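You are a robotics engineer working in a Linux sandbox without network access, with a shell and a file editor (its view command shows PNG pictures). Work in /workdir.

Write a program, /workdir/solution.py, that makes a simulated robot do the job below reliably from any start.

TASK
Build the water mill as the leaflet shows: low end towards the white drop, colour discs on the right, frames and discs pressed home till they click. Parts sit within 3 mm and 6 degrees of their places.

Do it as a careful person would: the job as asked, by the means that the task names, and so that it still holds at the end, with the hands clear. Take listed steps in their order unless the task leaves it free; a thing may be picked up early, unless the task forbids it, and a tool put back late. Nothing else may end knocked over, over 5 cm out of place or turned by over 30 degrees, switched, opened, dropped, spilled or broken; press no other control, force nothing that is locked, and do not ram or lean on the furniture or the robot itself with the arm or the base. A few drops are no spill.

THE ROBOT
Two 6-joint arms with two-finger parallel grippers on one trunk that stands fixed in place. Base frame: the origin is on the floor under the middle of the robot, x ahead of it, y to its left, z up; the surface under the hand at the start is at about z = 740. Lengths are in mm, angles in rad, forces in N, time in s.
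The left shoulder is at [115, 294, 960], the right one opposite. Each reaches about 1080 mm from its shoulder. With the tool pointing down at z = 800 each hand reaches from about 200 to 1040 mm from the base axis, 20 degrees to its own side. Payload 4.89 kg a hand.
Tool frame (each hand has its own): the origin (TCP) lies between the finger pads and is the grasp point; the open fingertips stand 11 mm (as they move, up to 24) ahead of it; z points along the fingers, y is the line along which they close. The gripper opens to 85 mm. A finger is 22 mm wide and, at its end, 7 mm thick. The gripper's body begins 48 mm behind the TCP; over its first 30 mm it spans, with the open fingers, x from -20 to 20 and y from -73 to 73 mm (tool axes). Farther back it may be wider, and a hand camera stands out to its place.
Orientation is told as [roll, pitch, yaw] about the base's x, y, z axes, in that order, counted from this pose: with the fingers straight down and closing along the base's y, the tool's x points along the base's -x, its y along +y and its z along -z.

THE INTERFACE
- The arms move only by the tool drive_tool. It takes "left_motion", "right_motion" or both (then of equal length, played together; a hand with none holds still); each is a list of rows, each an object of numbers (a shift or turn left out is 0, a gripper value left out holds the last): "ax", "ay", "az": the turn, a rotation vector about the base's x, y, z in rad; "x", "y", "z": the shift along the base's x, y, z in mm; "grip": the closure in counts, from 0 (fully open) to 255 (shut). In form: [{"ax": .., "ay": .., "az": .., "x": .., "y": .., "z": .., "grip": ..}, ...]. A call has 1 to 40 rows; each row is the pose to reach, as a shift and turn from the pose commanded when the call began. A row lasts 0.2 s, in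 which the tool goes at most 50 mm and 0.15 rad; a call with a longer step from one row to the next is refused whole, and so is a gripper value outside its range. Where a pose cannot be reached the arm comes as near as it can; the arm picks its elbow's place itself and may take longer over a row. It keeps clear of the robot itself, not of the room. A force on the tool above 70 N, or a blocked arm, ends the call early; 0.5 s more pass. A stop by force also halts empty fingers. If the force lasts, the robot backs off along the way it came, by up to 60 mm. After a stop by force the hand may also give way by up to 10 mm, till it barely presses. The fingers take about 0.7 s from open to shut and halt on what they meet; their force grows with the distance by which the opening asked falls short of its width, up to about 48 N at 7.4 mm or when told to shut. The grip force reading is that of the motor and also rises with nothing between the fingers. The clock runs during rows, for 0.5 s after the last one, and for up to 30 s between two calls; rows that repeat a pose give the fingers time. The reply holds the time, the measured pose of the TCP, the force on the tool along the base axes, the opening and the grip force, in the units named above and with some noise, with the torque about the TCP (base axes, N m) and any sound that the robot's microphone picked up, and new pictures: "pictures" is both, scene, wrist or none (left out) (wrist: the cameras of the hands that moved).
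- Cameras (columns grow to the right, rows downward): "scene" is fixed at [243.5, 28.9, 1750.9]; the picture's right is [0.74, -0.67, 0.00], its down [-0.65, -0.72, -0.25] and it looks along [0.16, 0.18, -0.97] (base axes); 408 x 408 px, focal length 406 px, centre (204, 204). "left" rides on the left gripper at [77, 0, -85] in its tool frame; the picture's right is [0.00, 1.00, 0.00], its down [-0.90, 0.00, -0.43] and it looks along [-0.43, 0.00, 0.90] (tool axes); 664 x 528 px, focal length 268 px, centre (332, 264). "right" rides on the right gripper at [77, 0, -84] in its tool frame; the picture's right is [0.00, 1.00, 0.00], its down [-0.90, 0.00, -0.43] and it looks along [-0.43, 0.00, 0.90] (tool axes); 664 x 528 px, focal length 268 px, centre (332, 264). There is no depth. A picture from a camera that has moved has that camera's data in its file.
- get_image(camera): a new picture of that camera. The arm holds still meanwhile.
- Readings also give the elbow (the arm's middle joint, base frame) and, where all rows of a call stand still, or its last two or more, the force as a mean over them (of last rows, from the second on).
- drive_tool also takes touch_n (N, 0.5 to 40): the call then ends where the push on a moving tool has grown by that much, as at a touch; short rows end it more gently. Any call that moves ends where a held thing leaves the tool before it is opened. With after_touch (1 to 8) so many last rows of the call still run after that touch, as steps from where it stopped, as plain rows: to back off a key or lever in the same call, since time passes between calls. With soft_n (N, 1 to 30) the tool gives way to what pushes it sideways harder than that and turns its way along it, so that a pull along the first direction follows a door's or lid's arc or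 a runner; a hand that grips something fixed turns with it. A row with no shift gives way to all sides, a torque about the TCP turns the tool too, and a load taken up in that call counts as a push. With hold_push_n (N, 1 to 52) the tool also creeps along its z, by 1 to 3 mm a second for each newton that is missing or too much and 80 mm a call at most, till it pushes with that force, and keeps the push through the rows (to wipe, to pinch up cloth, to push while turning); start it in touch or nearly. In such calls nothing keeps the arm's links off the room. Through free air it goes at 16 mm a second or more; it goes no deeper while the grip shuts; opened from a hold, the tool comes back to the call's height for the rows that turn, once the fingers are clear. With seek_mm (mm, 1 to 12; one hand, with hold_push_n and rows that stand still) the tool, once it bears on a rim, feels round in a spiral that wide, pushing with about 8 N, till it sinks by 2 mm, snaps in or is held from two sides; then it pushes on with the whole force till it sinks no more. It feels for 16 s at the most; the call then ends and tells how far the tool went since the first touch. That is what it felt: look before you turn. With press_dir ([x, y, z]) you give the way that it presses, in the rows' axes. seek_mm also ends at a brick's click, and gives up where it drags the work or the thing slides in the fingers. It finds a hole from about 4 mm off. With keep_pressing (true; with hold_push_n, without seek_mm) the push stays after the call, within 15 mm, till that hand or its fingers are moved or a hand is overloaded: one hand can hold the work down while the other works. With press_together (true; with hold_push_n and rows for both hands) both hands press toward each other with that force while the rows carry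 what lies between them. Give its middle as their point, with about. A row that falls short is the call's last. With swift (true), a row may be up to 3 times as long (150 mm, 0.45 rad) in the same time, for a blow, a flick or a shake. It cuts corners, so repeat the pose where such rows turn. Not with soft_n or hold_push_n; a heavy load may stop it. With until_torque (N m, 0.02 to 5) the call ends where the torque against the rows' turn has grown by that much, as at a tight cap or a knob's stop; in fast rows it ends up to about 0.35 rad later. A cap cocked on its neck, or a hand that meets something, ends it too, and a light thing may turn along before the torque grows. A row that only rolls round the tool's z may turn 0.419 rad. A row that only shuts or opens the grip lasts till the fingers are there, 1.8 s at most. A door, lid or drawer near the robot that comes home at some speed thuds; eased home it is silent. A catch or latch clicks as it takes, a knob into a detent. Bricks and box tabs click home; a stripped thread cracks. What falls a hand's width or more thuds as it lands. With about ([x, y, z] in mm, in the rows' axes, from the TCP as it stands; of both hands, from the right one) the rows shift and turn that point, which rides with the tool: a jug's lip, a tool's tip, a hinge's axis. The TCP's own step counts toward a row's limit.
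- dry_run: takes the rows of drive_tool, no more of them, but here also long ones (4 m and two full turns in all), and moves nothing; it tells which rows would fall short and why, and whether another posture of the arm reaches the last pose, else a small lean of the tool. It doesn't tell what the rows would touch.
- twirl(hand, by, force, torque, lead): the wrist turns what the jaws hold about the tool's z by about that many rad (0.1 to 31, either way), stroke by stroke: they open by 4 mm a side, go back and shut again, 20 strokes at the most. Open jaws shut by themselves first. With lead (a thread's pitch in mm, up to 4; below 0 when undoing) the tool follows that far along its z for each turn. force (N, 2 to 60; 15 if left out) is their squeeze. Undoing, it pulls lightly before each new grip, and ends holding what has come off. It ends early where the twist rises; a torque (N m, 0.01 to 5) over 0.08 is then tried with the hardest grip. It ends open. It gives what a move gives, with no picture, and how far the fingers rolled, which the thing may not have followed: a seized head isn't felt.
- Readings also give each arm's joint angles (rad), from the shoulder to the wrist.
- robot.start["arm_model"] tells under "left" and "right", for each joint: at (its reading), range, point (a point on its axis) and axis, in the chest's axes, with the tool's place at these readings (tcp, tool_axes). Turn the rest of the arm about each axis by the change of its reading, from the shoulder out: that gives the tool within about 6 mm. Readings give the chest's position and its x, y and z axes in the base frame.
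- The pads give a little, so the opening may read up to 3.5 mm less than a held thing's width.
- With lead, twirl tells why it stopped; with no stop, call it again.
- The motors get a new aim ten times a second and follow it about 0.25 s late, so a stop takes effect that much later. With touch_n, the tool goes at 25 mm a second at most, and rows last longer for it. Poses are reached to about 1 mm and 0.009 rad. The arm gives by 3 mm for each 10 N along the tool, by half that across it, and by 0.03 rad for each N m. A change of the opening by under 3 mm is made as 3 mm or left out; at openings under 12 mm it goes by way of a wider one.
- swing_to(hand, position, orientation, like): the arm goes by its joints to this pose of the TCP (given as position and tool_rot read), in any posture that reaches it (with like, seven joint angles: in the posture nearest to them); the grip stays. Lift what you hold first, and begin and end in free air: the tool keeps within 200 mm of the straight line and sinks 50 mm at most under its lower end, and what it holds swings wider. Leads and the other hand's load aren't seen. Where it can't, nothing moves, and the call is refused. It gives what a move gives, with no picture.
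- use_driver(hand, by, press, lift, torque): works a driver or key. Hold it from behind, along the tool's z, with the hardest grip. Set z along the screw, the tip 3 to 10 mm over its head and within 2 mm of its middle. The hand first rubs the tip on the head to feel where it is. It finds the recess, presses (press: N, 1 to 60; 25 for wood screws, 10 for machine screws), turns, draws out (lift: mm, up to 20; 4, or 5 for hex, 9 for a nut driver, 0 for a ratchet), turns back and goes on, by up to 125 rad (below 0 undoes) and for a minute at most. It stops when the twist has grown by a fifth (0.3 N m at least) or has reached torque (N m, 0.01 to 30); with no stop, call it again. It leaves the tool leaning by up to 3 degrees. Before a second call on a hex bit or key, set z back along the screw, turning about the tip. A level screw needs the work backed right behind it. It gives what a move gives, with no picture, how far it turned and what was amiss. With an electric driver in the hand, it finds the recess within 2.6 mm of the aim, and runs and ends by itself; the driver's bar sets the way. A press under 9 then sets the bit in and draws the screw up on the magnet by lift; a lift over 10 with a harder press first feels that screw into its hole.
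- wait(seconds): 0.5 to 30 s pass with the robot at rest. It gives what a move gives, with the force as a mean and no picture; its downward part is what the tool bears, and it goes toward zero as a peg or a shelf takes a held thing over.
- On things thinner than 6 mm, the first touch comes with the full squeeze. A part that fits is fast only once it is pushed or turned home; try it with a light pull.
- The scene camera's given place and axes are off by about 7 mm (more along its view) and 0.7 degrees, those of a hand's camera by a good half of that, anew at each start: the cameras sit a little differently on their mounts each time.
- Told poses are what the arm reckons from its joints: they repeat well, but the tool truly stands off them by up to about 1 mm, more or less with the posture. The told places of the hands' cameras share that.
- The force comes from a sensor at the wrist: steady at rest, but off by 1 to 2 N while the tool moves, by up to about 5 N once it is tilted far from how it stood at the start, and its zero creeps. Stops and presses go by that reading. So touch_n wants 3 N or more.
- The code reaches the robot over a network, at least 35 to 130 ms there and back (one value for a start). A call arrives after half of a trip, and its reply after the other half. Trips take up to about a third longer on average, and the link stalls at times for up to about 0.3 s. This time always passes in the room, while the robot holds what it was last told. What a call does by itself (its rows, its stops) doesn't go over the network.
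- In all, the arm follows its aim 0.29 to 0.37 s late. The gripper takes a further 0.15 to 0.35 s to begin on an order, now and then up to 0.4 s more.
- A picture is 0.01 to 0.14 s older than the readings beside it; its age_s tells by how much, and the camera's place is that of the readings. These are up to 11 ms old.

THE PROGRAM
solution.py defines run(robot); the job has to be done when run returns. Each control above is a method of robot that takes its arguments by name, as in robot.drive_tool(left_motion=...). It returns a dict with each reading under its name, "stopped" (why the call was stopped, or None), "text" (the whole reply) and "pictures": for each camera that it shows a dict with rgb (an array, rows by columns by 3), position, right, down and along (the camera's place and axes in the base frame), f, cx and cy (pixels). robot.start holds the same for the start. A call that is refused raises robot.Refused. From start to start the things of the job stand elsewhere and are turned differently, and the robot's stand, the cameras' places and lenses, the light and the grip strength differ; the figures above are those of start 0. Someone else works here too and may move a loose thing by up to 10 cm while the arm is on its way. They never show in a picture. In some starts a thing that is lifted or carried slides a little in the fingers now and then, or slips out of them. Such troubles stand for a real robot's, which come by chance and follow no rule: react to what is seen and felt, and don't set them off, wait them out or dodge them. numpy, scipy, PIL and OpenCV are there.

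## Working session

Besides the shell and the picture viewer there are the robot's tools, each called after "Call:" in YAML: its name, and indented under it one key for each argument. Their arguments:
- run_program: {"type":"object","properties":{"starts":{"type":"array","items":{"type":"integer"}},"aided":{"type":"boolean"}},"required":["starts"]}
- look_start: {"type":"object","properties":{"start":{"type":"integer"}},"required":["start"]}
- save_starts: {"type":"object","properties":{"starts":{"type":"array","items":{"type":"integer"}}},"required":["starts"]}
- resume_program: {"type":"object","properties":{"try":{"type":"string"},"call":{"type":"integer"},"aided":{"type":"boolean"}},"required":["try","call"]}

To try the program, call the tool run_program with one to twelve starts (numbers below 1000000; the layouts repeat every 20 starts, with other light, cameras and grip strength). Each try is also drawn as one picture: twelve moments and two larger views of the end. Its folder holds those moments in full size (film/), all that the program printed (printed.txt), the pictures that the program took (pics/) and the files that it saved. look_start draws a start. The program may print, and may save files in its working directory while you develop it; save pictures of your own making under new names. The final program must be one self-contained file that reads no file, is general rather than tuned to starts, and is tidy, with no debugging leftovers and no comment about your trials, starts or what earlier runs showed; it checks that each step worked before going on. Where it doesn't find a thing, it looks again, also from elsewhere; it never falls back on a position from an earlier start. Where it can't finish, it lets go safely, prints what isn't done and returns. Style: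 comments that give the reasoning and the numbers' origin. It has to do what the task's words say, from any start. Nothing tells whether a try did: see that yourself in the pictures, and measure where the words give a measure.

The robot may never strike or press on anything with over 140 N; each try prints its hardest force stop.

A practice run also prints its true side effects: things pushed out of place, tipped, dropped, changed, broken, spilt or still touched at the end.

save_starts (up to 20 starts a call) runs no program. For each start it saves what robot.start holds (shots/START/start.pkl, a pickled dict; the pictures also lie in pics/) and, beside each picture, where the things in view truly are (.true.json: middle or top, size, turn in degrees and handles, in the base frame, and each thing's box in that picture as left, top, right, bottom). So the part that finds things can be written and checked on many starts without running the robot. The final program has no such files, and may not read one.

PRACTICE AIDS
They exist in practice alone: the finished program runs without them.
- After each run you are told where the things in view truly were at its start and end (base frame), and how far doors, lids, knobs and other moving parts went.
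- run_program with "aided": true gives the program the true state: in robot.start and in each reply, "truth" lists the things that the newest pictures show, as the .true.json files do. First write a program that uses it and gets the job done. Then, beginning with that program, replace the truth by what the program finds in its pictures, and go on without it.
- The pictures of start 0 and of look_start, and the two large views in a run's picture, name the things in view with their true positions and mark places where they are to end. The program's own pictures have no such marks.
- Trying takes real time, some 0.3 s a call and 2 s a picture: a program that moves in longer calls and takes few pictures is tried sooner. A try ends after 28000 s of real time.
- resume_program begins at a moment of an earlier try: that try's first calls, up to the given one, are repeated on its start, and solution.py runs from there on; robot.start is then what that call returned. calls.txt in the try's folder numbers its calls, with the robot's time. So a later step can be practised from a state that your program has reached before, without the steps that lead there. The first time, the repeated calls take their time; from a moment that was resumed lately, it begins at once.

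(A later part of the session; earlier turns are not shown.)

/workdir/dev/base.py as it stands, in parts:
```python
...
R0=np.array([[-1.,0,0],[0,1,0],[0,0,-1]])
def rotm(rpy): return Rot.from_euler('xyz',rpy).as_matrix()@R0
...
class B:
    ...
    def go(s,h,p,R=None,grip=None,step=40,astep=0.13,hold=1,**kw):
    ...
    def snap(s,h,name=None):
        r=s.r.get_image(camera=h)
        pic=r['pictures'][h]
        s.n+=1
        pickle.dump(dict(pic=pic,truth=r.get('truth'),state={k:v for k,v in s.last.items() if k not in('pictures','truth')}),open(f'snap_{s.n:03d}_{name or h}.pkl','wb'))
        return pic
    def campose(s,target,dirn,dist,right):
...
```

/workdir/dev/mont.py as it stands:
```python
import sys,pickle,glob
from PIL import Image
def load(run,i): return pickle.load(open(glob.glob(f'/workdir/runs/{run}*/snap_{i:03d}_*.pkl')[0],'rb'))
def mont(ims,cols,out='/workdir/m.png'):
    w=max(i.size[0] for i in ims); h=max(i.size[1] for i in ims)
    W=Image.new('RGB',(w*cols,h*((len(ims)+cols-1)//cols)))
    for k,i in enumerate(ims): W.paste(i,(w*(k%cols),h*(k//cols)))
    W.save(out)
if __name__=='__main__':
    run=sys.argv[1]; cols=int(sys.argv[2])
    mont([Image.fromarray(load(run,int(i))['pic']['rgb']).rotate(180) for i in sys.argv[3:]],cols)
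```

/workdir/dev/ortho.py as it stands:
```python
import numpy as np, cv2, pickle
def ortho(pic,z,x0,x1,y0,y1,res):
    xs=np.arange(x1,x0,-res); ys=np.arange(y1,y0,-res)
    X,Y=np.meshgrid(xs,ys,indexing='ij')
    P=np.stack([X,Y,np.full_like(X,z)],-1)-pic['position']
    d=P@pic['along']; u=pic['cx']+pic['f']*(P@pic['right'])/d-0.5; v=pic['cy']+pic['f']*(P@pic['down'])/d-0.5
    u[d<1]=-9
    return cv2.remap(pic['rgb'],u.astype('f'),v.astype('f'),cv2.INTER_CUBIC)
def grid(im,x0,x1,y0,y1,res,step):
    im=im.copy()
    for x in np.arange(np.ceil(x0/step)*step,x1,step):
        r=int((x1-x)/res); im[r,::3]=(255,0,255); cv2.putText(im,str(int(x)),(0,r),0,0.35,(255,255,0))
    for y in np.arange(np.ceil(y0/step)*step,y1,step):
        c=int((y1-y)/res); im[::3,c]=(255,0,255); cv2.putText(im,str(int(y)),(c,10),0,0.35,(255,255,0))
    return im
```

View /workdir/m.png

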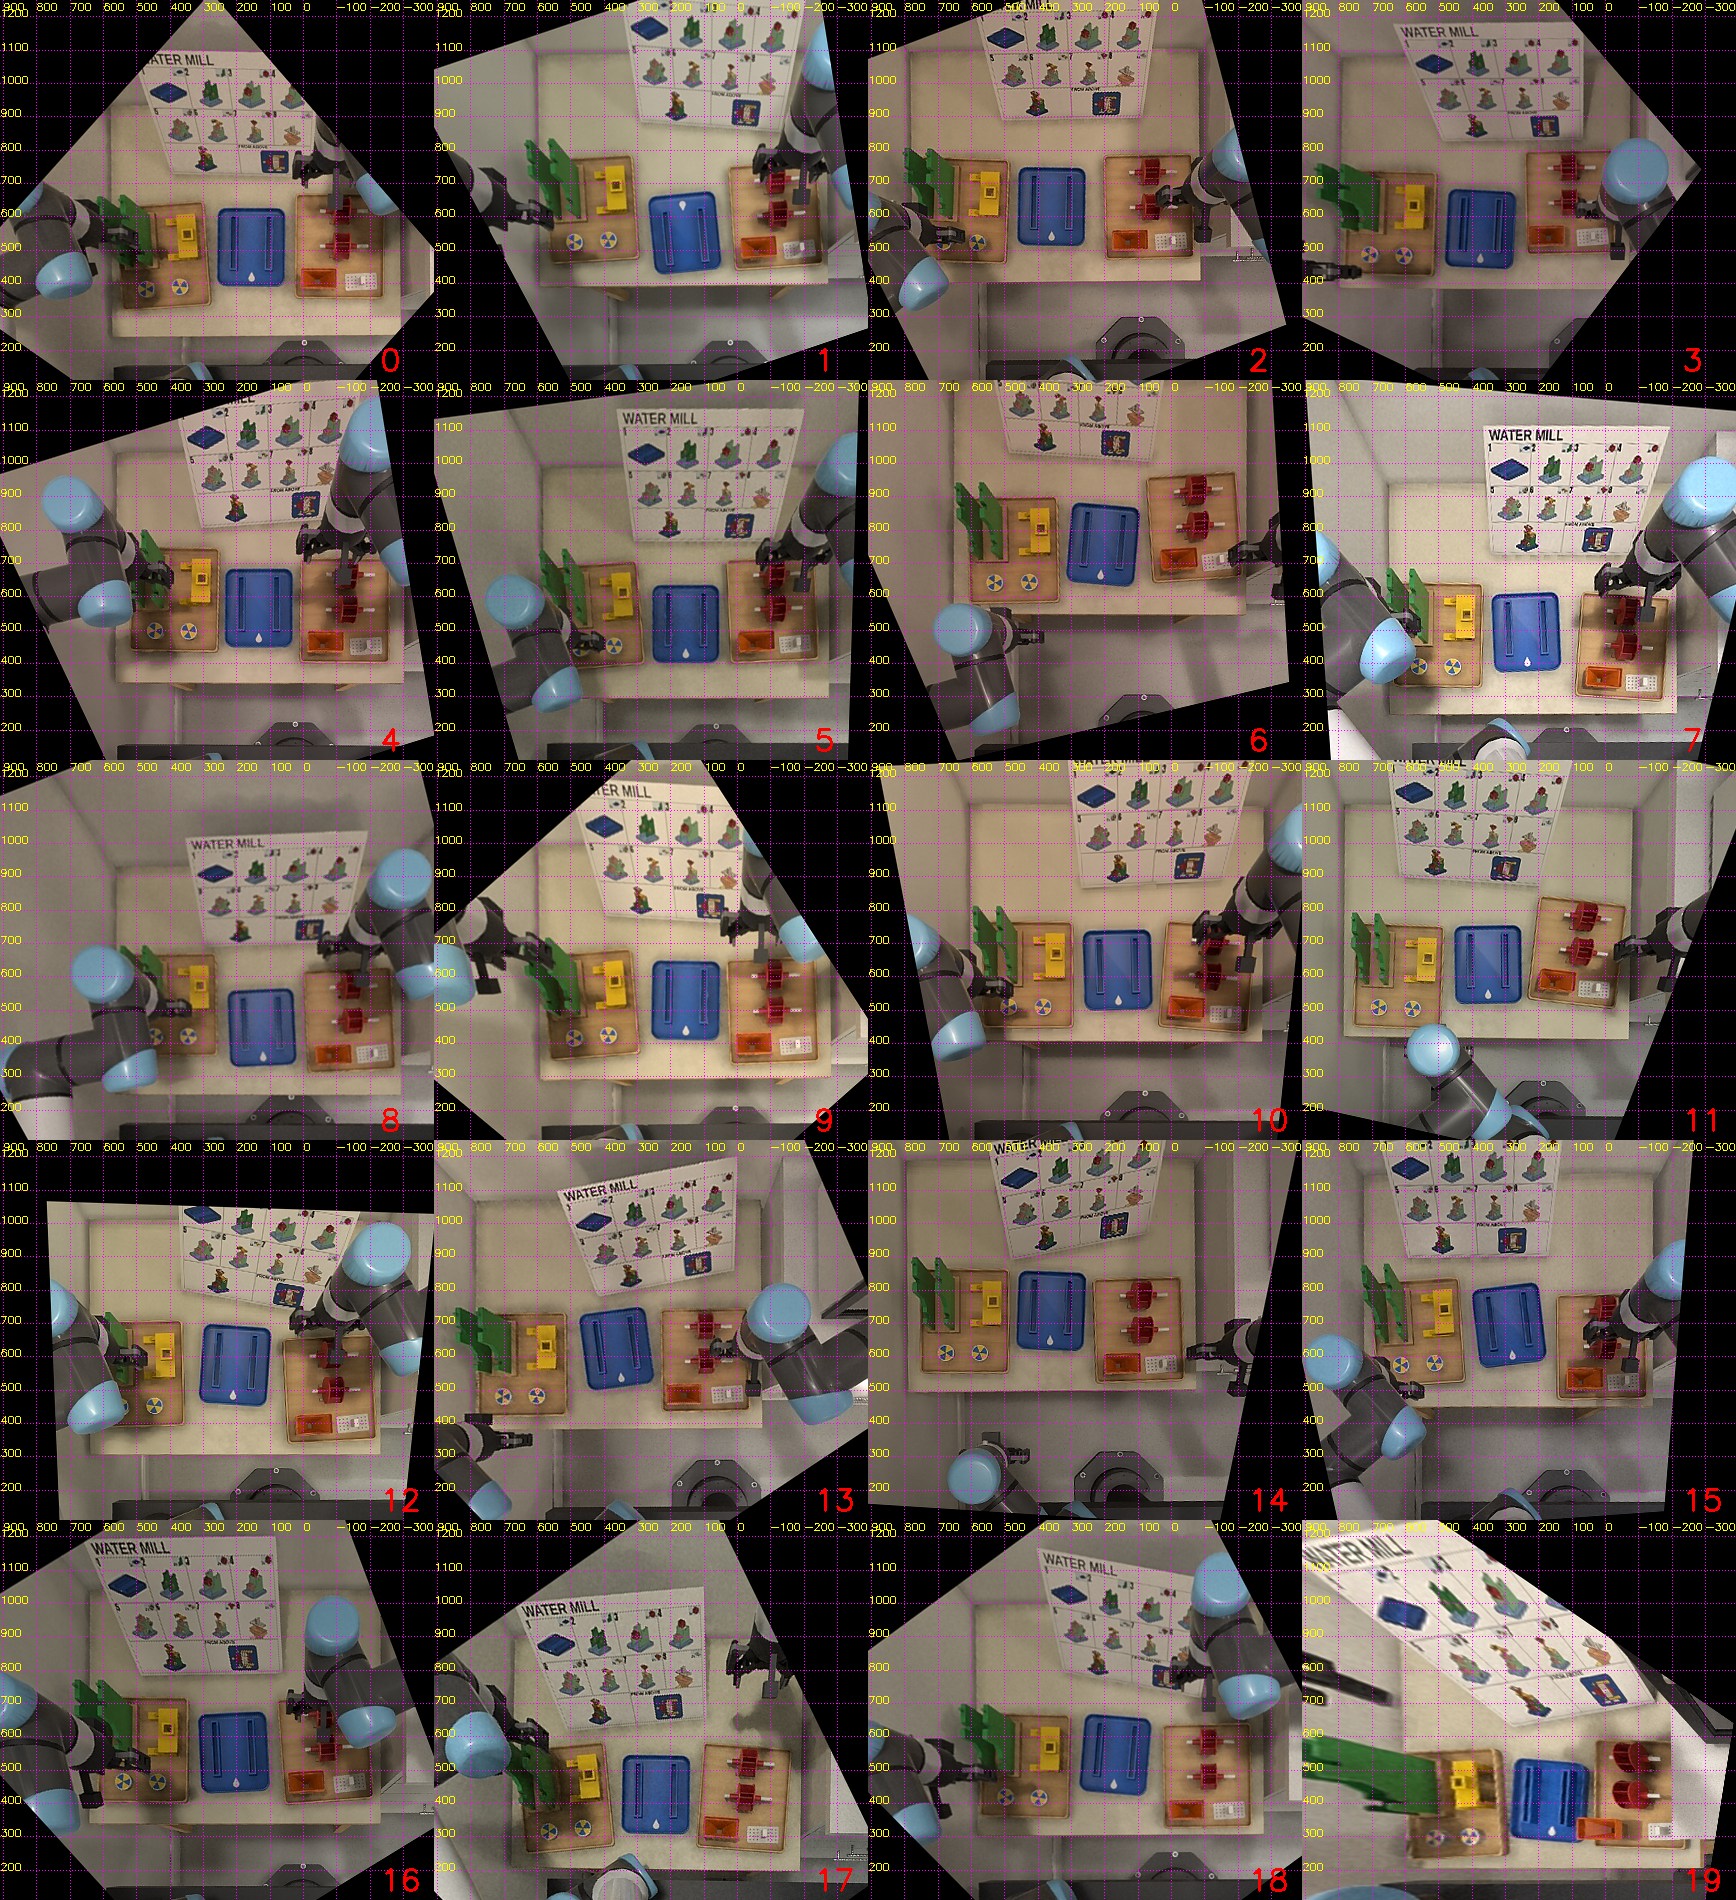

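```bash
cd /workdir; cat >> dev/base.py <<'EOF'

# ---- kinematics
SIDE={'left':-1,'right':1}
def ik(h,p,R,flip=1):
    sg=SIDE[h]; Bp=np.array([60.,-420.*sg,960.]); z=R[:,2]
    W=np.asarray(p,float)-241.8*z; d=W-Bp; r=np.hypot(d[0],d[1])
    if r<140: return None
    a=np.arctan2(d[1],d[0])-sg*np.arcsin(134/r)
    e=np.array([np.cos(a),np.sin(a),0]); n=np.array([-e[1],e[0],0]); up=np.array([0,0,1.])
    u=np.cross(z,n); u=flip*u/np.linalg.norm(u)
    P5=W-100*u; P4=P5-sg*127*n
    x=(P4-Bp)@e; y=P4[2]-960; L=np.hypot(x,y)
    c=(L*L-425**2-392**2)/(2*425*392)
    if abs(c)>1: return None
    q3=np.arccos(c); q2=np.arctan2(x,y)-np.arctan2(392*np.sin(q3),425+392*c)
    q4=np.pi/2+q2+q3-np.arctan2(u@e,u[2]); q4=(q4+1.3)%(2*np.pi)-1.3
    q5=flip*np.arccos(np.clip(sg*z@n,-1,1))
    q6=-sg*np.arctan2(u@R[:,1],-u@R[:,0])*-1
    El=Bp+425*(np.sin(q2)*e+np.cos(q2)*up)
    caps=[(Bp+sg*138*n,El+sg*138*n,55),(El+sg*27*n,El+sg*147*n,58),(El+sg*7*n,P4,40),(P4-sg*20*n,P4+sg*120*n,42),(P5-10*u,W+10*u,42),(W-20*z,W+150*z,42)]
    return np.array([sg*a,q2,q3,q4,q5,q6]),caps
def ymax(h,p,R):
    r=ik(h,p,R)
    if r is None: return None
    return max(max(a[1],b[1])+rad for a,b,rad in r[1])
EOF
python3 -c "
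import sys; sys.path.insert(0,'dev')
from base import *
for s in (0,11):
  d=pickle.load(open(f'shots/{s}/start.pkl','rb'))
  for h in ('left','right'):
    print(np.round(ik(h,d[h+'_position'],rotm(d[h+'_tool_rot']))[0],3), d[h+'_joint angles'],ymax(h,d[h+'_position'],rotm(d[h+'_tool_rot'])))
print(ymax('left',[464,468.3,1010.7],R0))
"
cat > dev/e2.py <<'EOF'
def view(b,h,target,az,el,dist,name,camlow=True):
    # az: heading of the line of sight, el: its depression
    az,el=np.radians([az,el])
    a=np.array([np.cos(az)*np.cos(el),np.sin(az)*np.cos(el),-np.sin(el)])
    right=np.array([-np.sin(az),np.cos(az),0])*(1 if camlow else -1)
    # aim a little above the picture's middle, clear of the fingers
    d=np.cross(a,right); t=np.radians(12)
    a2=a*np.cos(t)+d*np.sin(t)
    p,R=b.campose(np.array(target)-a*dist,a2,0,right)
    ym=ymax(h,p,R)
    if ym is None or ym>590: print('skip',name,ym); return
    b.go(h,p,R); b.snap(h,name)
def run(robot):
    b=B(robot)
    b.go('left',[400,400,1080])
    view(b,'right',[503,-104,787],0,88,190,'wheel')
    view(b,'right',[503,-104,787],0,45,200,'wheel')
    view(b,'right',[408,-29,790],0,88,170,'hopper')
    view(b,'right',[408,-159,770],0,88,170,'strainer')
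    view(b,'right',[408,-90,780],0,30,190,'hopper')
    b.go('right',[400,0,1000],R0)
    view(b,'right',[511,165,760],0,88,190,'basin')
    view(b,'right',[511,120,760],0,88,165,'basin')
    view(b,'right',[511,165,760],0,40,230,'basin')
    b.go('right',[500,100,1000],R0)
    view(b,'right',[511,165,760],90,45,200,'basin')
    view(b,'right',[536,365,775],90,25,190,'bridge')
    view(b,'right',[532,464,840],90,15,230,'frame')
    view(b,'right',[532,464,840],60,15,230,'frame')
    b.go('right',[500,100,1000],R0)
    view(b,'right',[503,-104,787],-90,30,200,'wheel')
    view(b,'right',[408,-29,784],-90,20,180,'hopper')
    b.go('right',[500,50,1050],R0)
    b.go('right',[350,-200,1100],R0)
    view(b,'left',[536,365,775],0,88,190,'bridge')
    view(b,'left',[536,365,775],0,35,200,'bridge')
    view(b,'left',[396,376,753],0,45,170,'disc')
    b.go('left',[450,350,1000],R0)
    view(b,'left',[532,490,800],40,40,250,'frame')
EOF
cat dev/base.py dev/e2.py > solution.py
```

```text
[-0.412 -0.182  2.167  1.988  1.574 -0.412] [-0.412, -0.182, 0.0, 2.166, 1.986, 1.573, -0.412] 586.8250882788652
[0.442 0.305 1.404 1.71  1.57  0.442] [0.442, 0.304, 0.0, 1.405, 1.709, 1.571, 0.443] 10.63216420415987
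[-0.695 -0.548  2.314  1.768  1.571 -0.695] [-0.696, -0.548, 0.0, 2.313, 1.766, 1.571, -0.695] 576.4192689625409
[0.569 0.459 1.256 1.716 1.571 0.569] [0.569, 0.459, 0.0, 1.255, 1.716, 1.571, 0.569] 104.6878347287822
598.4611521610437
```

Call:
run_program:
  starts: [0]
  aided: true

```text
start 0: the program ran to its end; ended at 60 s after 43 calls; force stops 0; side effects: none; picture: runs/003_start0/film.png
truly, at the start (base frame, mm): mill basin middle [511.0, 165.0, 753.0], turned -91.0 degrees; paddle wheel middle [603.0, -105.0, 787.0], turned 93.0 degrees; paddle wheel middle [503.0, -104.0, 787.0], turned 93.0 degrees; yellow bridge middle [536.0, 365.0, 773.0], turned 4.0 degrees; orange hopper middle [408.0, -29.0, 784.0], turned -91.0 degrees; hopper strainer middle [408.0, -159.0, 763.0], turned -88.0 degrees; side frame middle [529.0, 521.0, 836.0], turned -86.0 degrees; colour disc middle [389.0, 476.0, 753.0], turned -61.0 degrees; side frame middle [532.0, 464.0, 836.0], turned -86.0 degrees; colour disc middle [396.0, 376.0, 753.0], turned -36.0 degrees; frame tray middle [488.0, 426.0, 752.0], turned -86.0 degrees; wheel tray middle [512.0, -96.0, 753.0], turned -91.0 degrees; water mill leaflet middle [824.0, 190.0, 873.0], turned -92.0 degrees
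truly, at the end (base frame, mm): mill basin middle [511.0, 165.0, 753.0], turned -91.0 degrees; paddle wheel middle [603.0, -105.0, 787.0], turned 93.0 degrees; paddle wheel middle [503.0, -104.0, 787.0], turned 93.0 degrees; yellow bridge middle [536.0, 365.0, 773.0], turned 4.0 degrees; orange hopper middle [408.0, -29.0, 784.0], turned -91.0 degrees; hopper strainer middle [408.0, -159.0, 763.0], turned -88.0 degrees; side frame middle [529.0, 521.0, 836.0], turned -86.0 degrees; colour disc middle [389.0, 476.0, 753.0], turned -61.0 degrees; side frame middle [532.0, 464.0, 836.0], turned -86.0 degrees; colour disc middle [396.0, 376.0, 753.0], turned -36.0 degrees; frame tray middle [488.0, 426.0, 752.0], turned -86.0 degrees; wheel tray middle [512.0, -96.0, 753.0], turned -91.0 degrees; mini oven door middle [527.0, -561.0, 1053.0], turned to -0.0 degrees (shut 0.0, open 88.0); water mill leaflet middle [824.0, 190.0, 873.0], turned -92.0 degrees
truly, parts that move: mini oven door turns from 0 (shut) to 88 (open) degrees: -0 at the start, -0 to -0 on the way, -0 at the end
 open 85.2 t 6.2
right go [460.5 -29.  861.6] err [ 0.  -0.4  0.2] [-0.002 -0.     0.002] None F [0.7, -0.7, -0.2] open 85.2 t 8.5
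right go [ 460.5 -159.   841.6] err [ 0.2  0.3 -0.2] [-0.002 -0.     0.002] None F [0.2, -0.3, -0.3] open 85.2 t 10.4
right go [357.7 -90.  872.5] err [-0.1  0.4 -0.3] [ 0.005  0.002 -0.002] None F [2.3, 0.2, 1.2] open 85.2 t 13.1
right go [ 400    0 1000] err [-0.1  0.4  0.4] [ 0.004  0.002 -0.004] None F [0.1, -1.2, 0.5] open 85.2 t 15.6
right go [562.8 165.  851.6] err [ 0.1 -0.5 -0.4] [-0.004 -0.     0.005] None F [-0.1, -0.6, 0.2] open 85.2 t 18.0
right go [563.7 120.  826.6] err [ 0.2 -0.1 -0. ] [-0.004 -0.     0.003] None F [0.4, -0.3, 0.2] open 85.2 t 19.5
right go [446.9 165.  885.5] err [ 0.2  0.4 -0. ] [ 0.008 -0.002 -0.001] None F [2.4, 0.1, 0.6] open 85.2 t 22.0
right go [ 500  100 1000] err [-0.7 -0.4  0.7] [ 0.002 -0.002  0.003] None F [1.2, 0.3, 0.1] open 85.2 t 24.1
right go [511.  133.3 869.4] err [ 0.5 -0.3 -0. ] [-0.003 -0.002 -0.001] None F [0.7, -1.6, -1.2] open 85.2 t 27.6
right go [536.  306.9 862.8] err [-0.7  0.  -0.9] [-0.003  0.002  0.006] None F [0.7, -1.7, -1.2] open 85.2 t 29.7
right go [532.  352.9 926.7] err [0.7 0.2 0.8] [ 0.001 -0.001 -0.004] None F [0.4, -1.6, -1.4] open 85.2 t 31.2
right go [476.4 367.8 926.7] err [-0.2 -0.2 -0.6] [-0.002 -0.     0.003] None F [1.7, -1.7, -1.5] open 85.2 t 33.1
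right go [ 500  100 1000] err [-0.1  0.5  0.6] [ 0.001 -0.    -0.007] None F [1.0, -0.1, 0.0] open 85.2 t 36.5
right go [503.  -45.1 884.5] err [-0.3 -0.6  0.1] [-0.     0.001  0.   ] None F [0.7, 2.2, 1.3] open 85.2 t 40.3
right go [408.   27.2 862.9] err [ 0.3  0.6 -0.5] [ 0.     0.003 -0.   ] None F [0.8, 1.9, 2.0] open 85.2 t 42.2
right go [ 500   50 1050] err [ 0.6 -0.1 -0.1] [ 0.001 -0.002  0.002] None F [0.4, -1.1, 0.0] open 85.2 t 46.1
right go [ 350 -200 1100] err [-0.4  0.6 -0.4] [ 0.001 -0.002  0.   ] None F [0.5, 0.0, 0.0] open 85.2 t 48.7
left go [587.8 365.  866.6] err [-0.  -0.1 -0.3] [ 0.002  0.004 -0.   ] None F [-1.0, 1.0, -0.2] open 85.2 t 51.2
left go [485.8 365.  877.2] err [-0.5  0.3  0.2] [-0.001 -0.004 -0.001] None F [1.9, 2.0, 2.0] open 85.2 t 53.9
left go [385.5 376.  841.2] err [ 87.5 -10.1  31.7] [-0.003 -0.155 -0.002] None F [2.4, 1.4, 2.3] open 85.2 t 55.0
left go [ 450  350 1000] err [0.4 0.5 0.5] [ 0.002  0.002 -0.   ] None F [-0.7, 0.9, 0.1] open 85.2 t 57.3
left go [471.2 439.  938.4] err [ 0.2 -0.3 -0.8] [ 0.002 -0.003 -0.002] None F [2.3, 1.5, 2.8] open 85.2 t 59.9
```

```bash
cd /workdir; ls runs/003_start0/*.pkl | xargs -n1 basename | tr '\n' ' '; cat > dev/show.py <<'EOF'
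import sys; sys.path.insert(0,'/workdir/dev')
from mont import *
import numpy as np
run=sys.argv[1]; cols=int(sys.argv[2]); sc=float(sys.argv[3]); box=tuple(map(int,sys.argv[4].split(',')))
ims=[]
for i in sys.argv[5:]:
    a=load(run,int(i))['pic']['rgb'].astype(float)/255
    a=(a**0.75*255).astype('uint8')
    im=Image.fromarray(a).rotate(180).crop(box); ims.append(im.resize((int(im.size[0]*sc),int(im.size[1]*sc)),Image.LANCZOS))
mont(ims,cols)
EOF
python3 dev/show.py 003 3 1.6 132,170,532,480 1 2 3 4 5 13 14 16 15
```

```text
snap_001_wheel.pkl snap_002_wheel.pkl snap_003_hopper.pkl snap_004_strainer.pkl snap_005_hopper.pkl snap_006_basin.pkl snap_007_basin.pkl snap_008_basin.pkl snap_009_basin.pkl snap_010_bridge.pkl snap_011_frame.pkl snap_012_frame.pkl snap_013_wheel.pkl snap_014_hopper.pkl snap_015_bridge.pkl snap_016_bridge.pkl snap_017_disc.pkl snap_018_frame.pkl 
```

View /workdir/m.png

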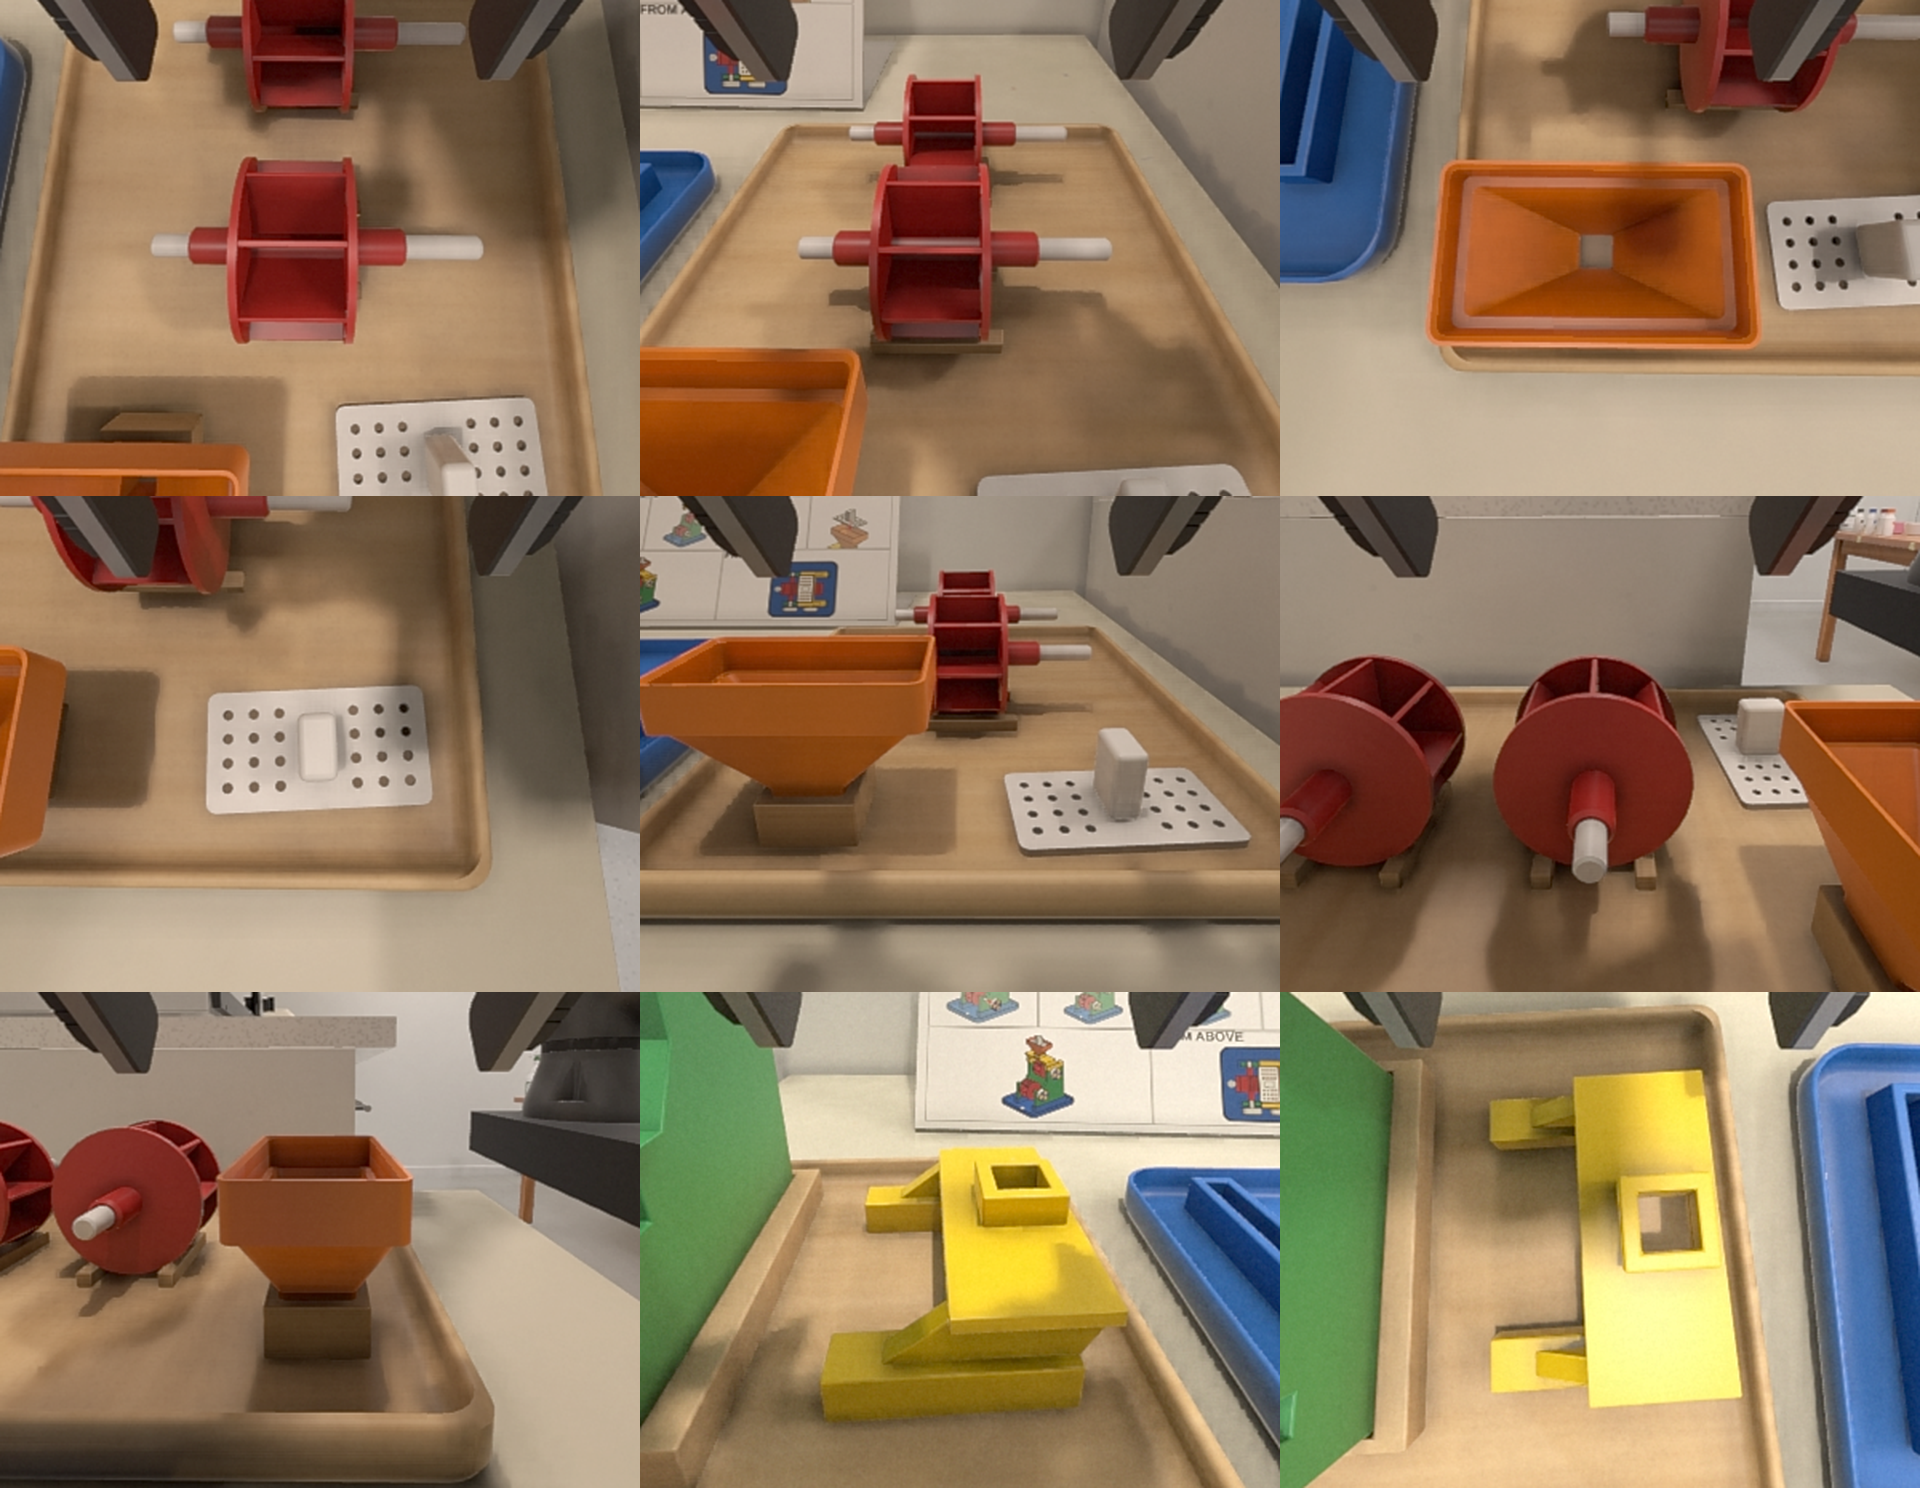

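```bash
cd /workdir; python3 dev/show.py 003 3 1.4 92,130,572,528 6 8 9 10 11 18
```

```text
(no output)
```

View /workdir/m.png

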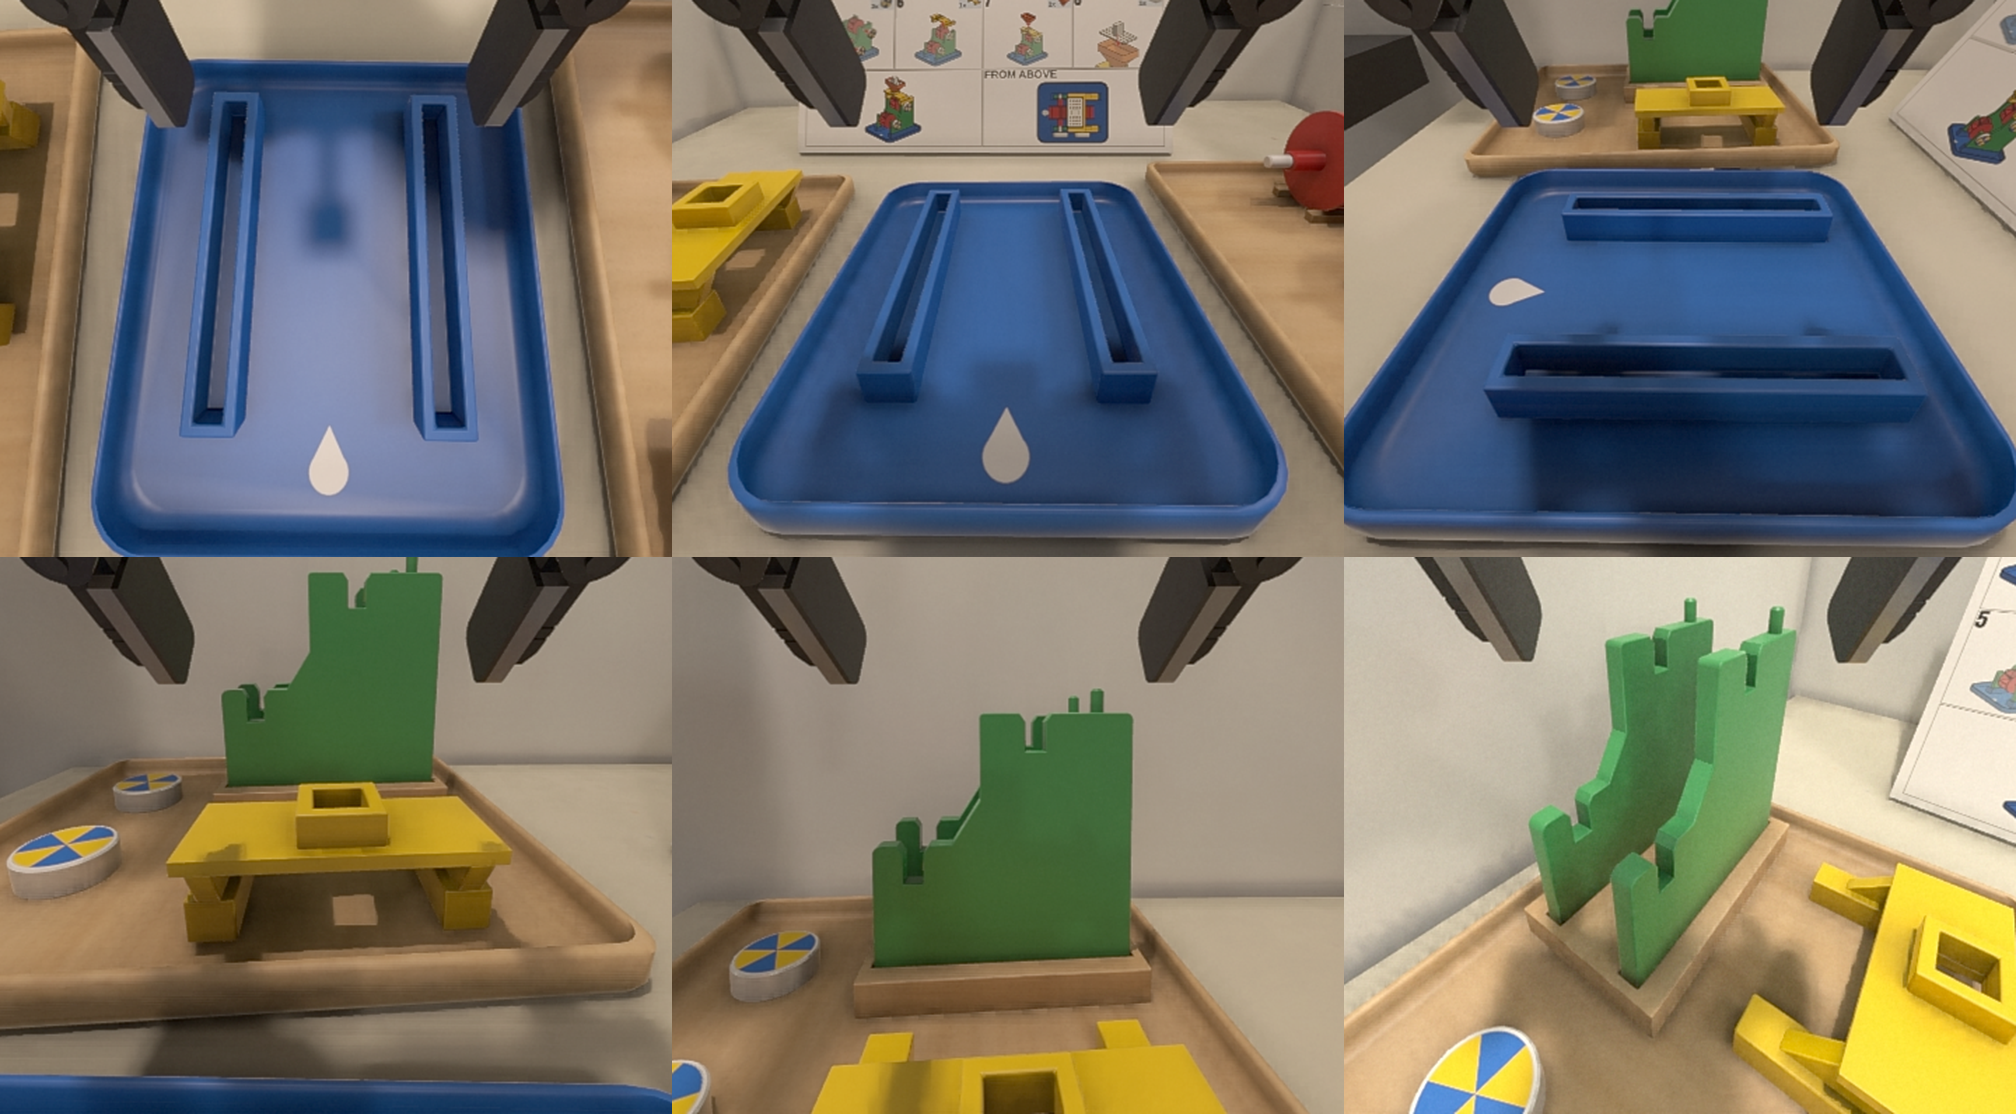

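```bash
cd /workdir; cat >> dev/ortho.py <<'EOF'
def plane(pic,o,eu,ev,u0,u1,v0,v1,sc=4,step=10,gam=0.75):
    us=u0+(np.arange(int((u1-u0)*sc)))/sc; vs=v1-(np.arange(int((v1-v0)*sc)))/sc
    V,U=np.meshgrid(vs,us,indexing='ij')
    P=np.array(o,float)+U[...,None]*np.array(eu,float)+V[...,None]*np.array(ev,float)-pic['position']
    d=P@pic['along']; u=pic['cx']+pic['f']*(P@pic['right'])/d-0.5; v=pic['cy']+pic['f']*(P@pic['down'])/d-0.5
    im=cv2.remap(pic['rgb'],u.astype('f'),v.astype('f'),cv2.INTER_CUBIC)
    im=((im/255.)**gam*255).astype('uint8')
    for x in np.arange(np.ceil(u0/step)*step,u1-0.5,step):
        c=int(round((x-u0)*sc)); im[::5,c]=(255,255,255); cv2.putText(im,str(int(x)),(c-8,10),0,0.35,(255,255,0))
    for y in np.arange(np.floor(v1/step)*step,v0+0.5,-step):
        r=int(round((v1-y)*sc)); im[r,::5]=(255,255,255); cv2.putText(im,str(int(y)),(0,r+3),0,0.35,(255,255,0))
    return im
EOF
python3 -c "
import sys; sys.path.insert(0,'dev')
from mont import *
from ortho import *
a=np.radians(4); ex=np.array([np.cos(a),np.sin(a),0]); ey=np.array([-ex[1],ex[0],0])
ims=[plane(load('003',11)['pic'],np.array([532,464,749])-6*ey,ex,[0,0,1],-95,95,-10,185,5)]
a=np.radians(-1); ex=np.array([np.cos(a),np.sin(a),0]); ey=np.array([-ex[1],ex[0],0])
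ims.append(plane(load('003',6)['pic'],np.array([511,165,766]),-ey,ex,-110,110,-122,122,4))
mont([Image.fromarray(i) for i in ims],2)"
```

```text
(no output)
```

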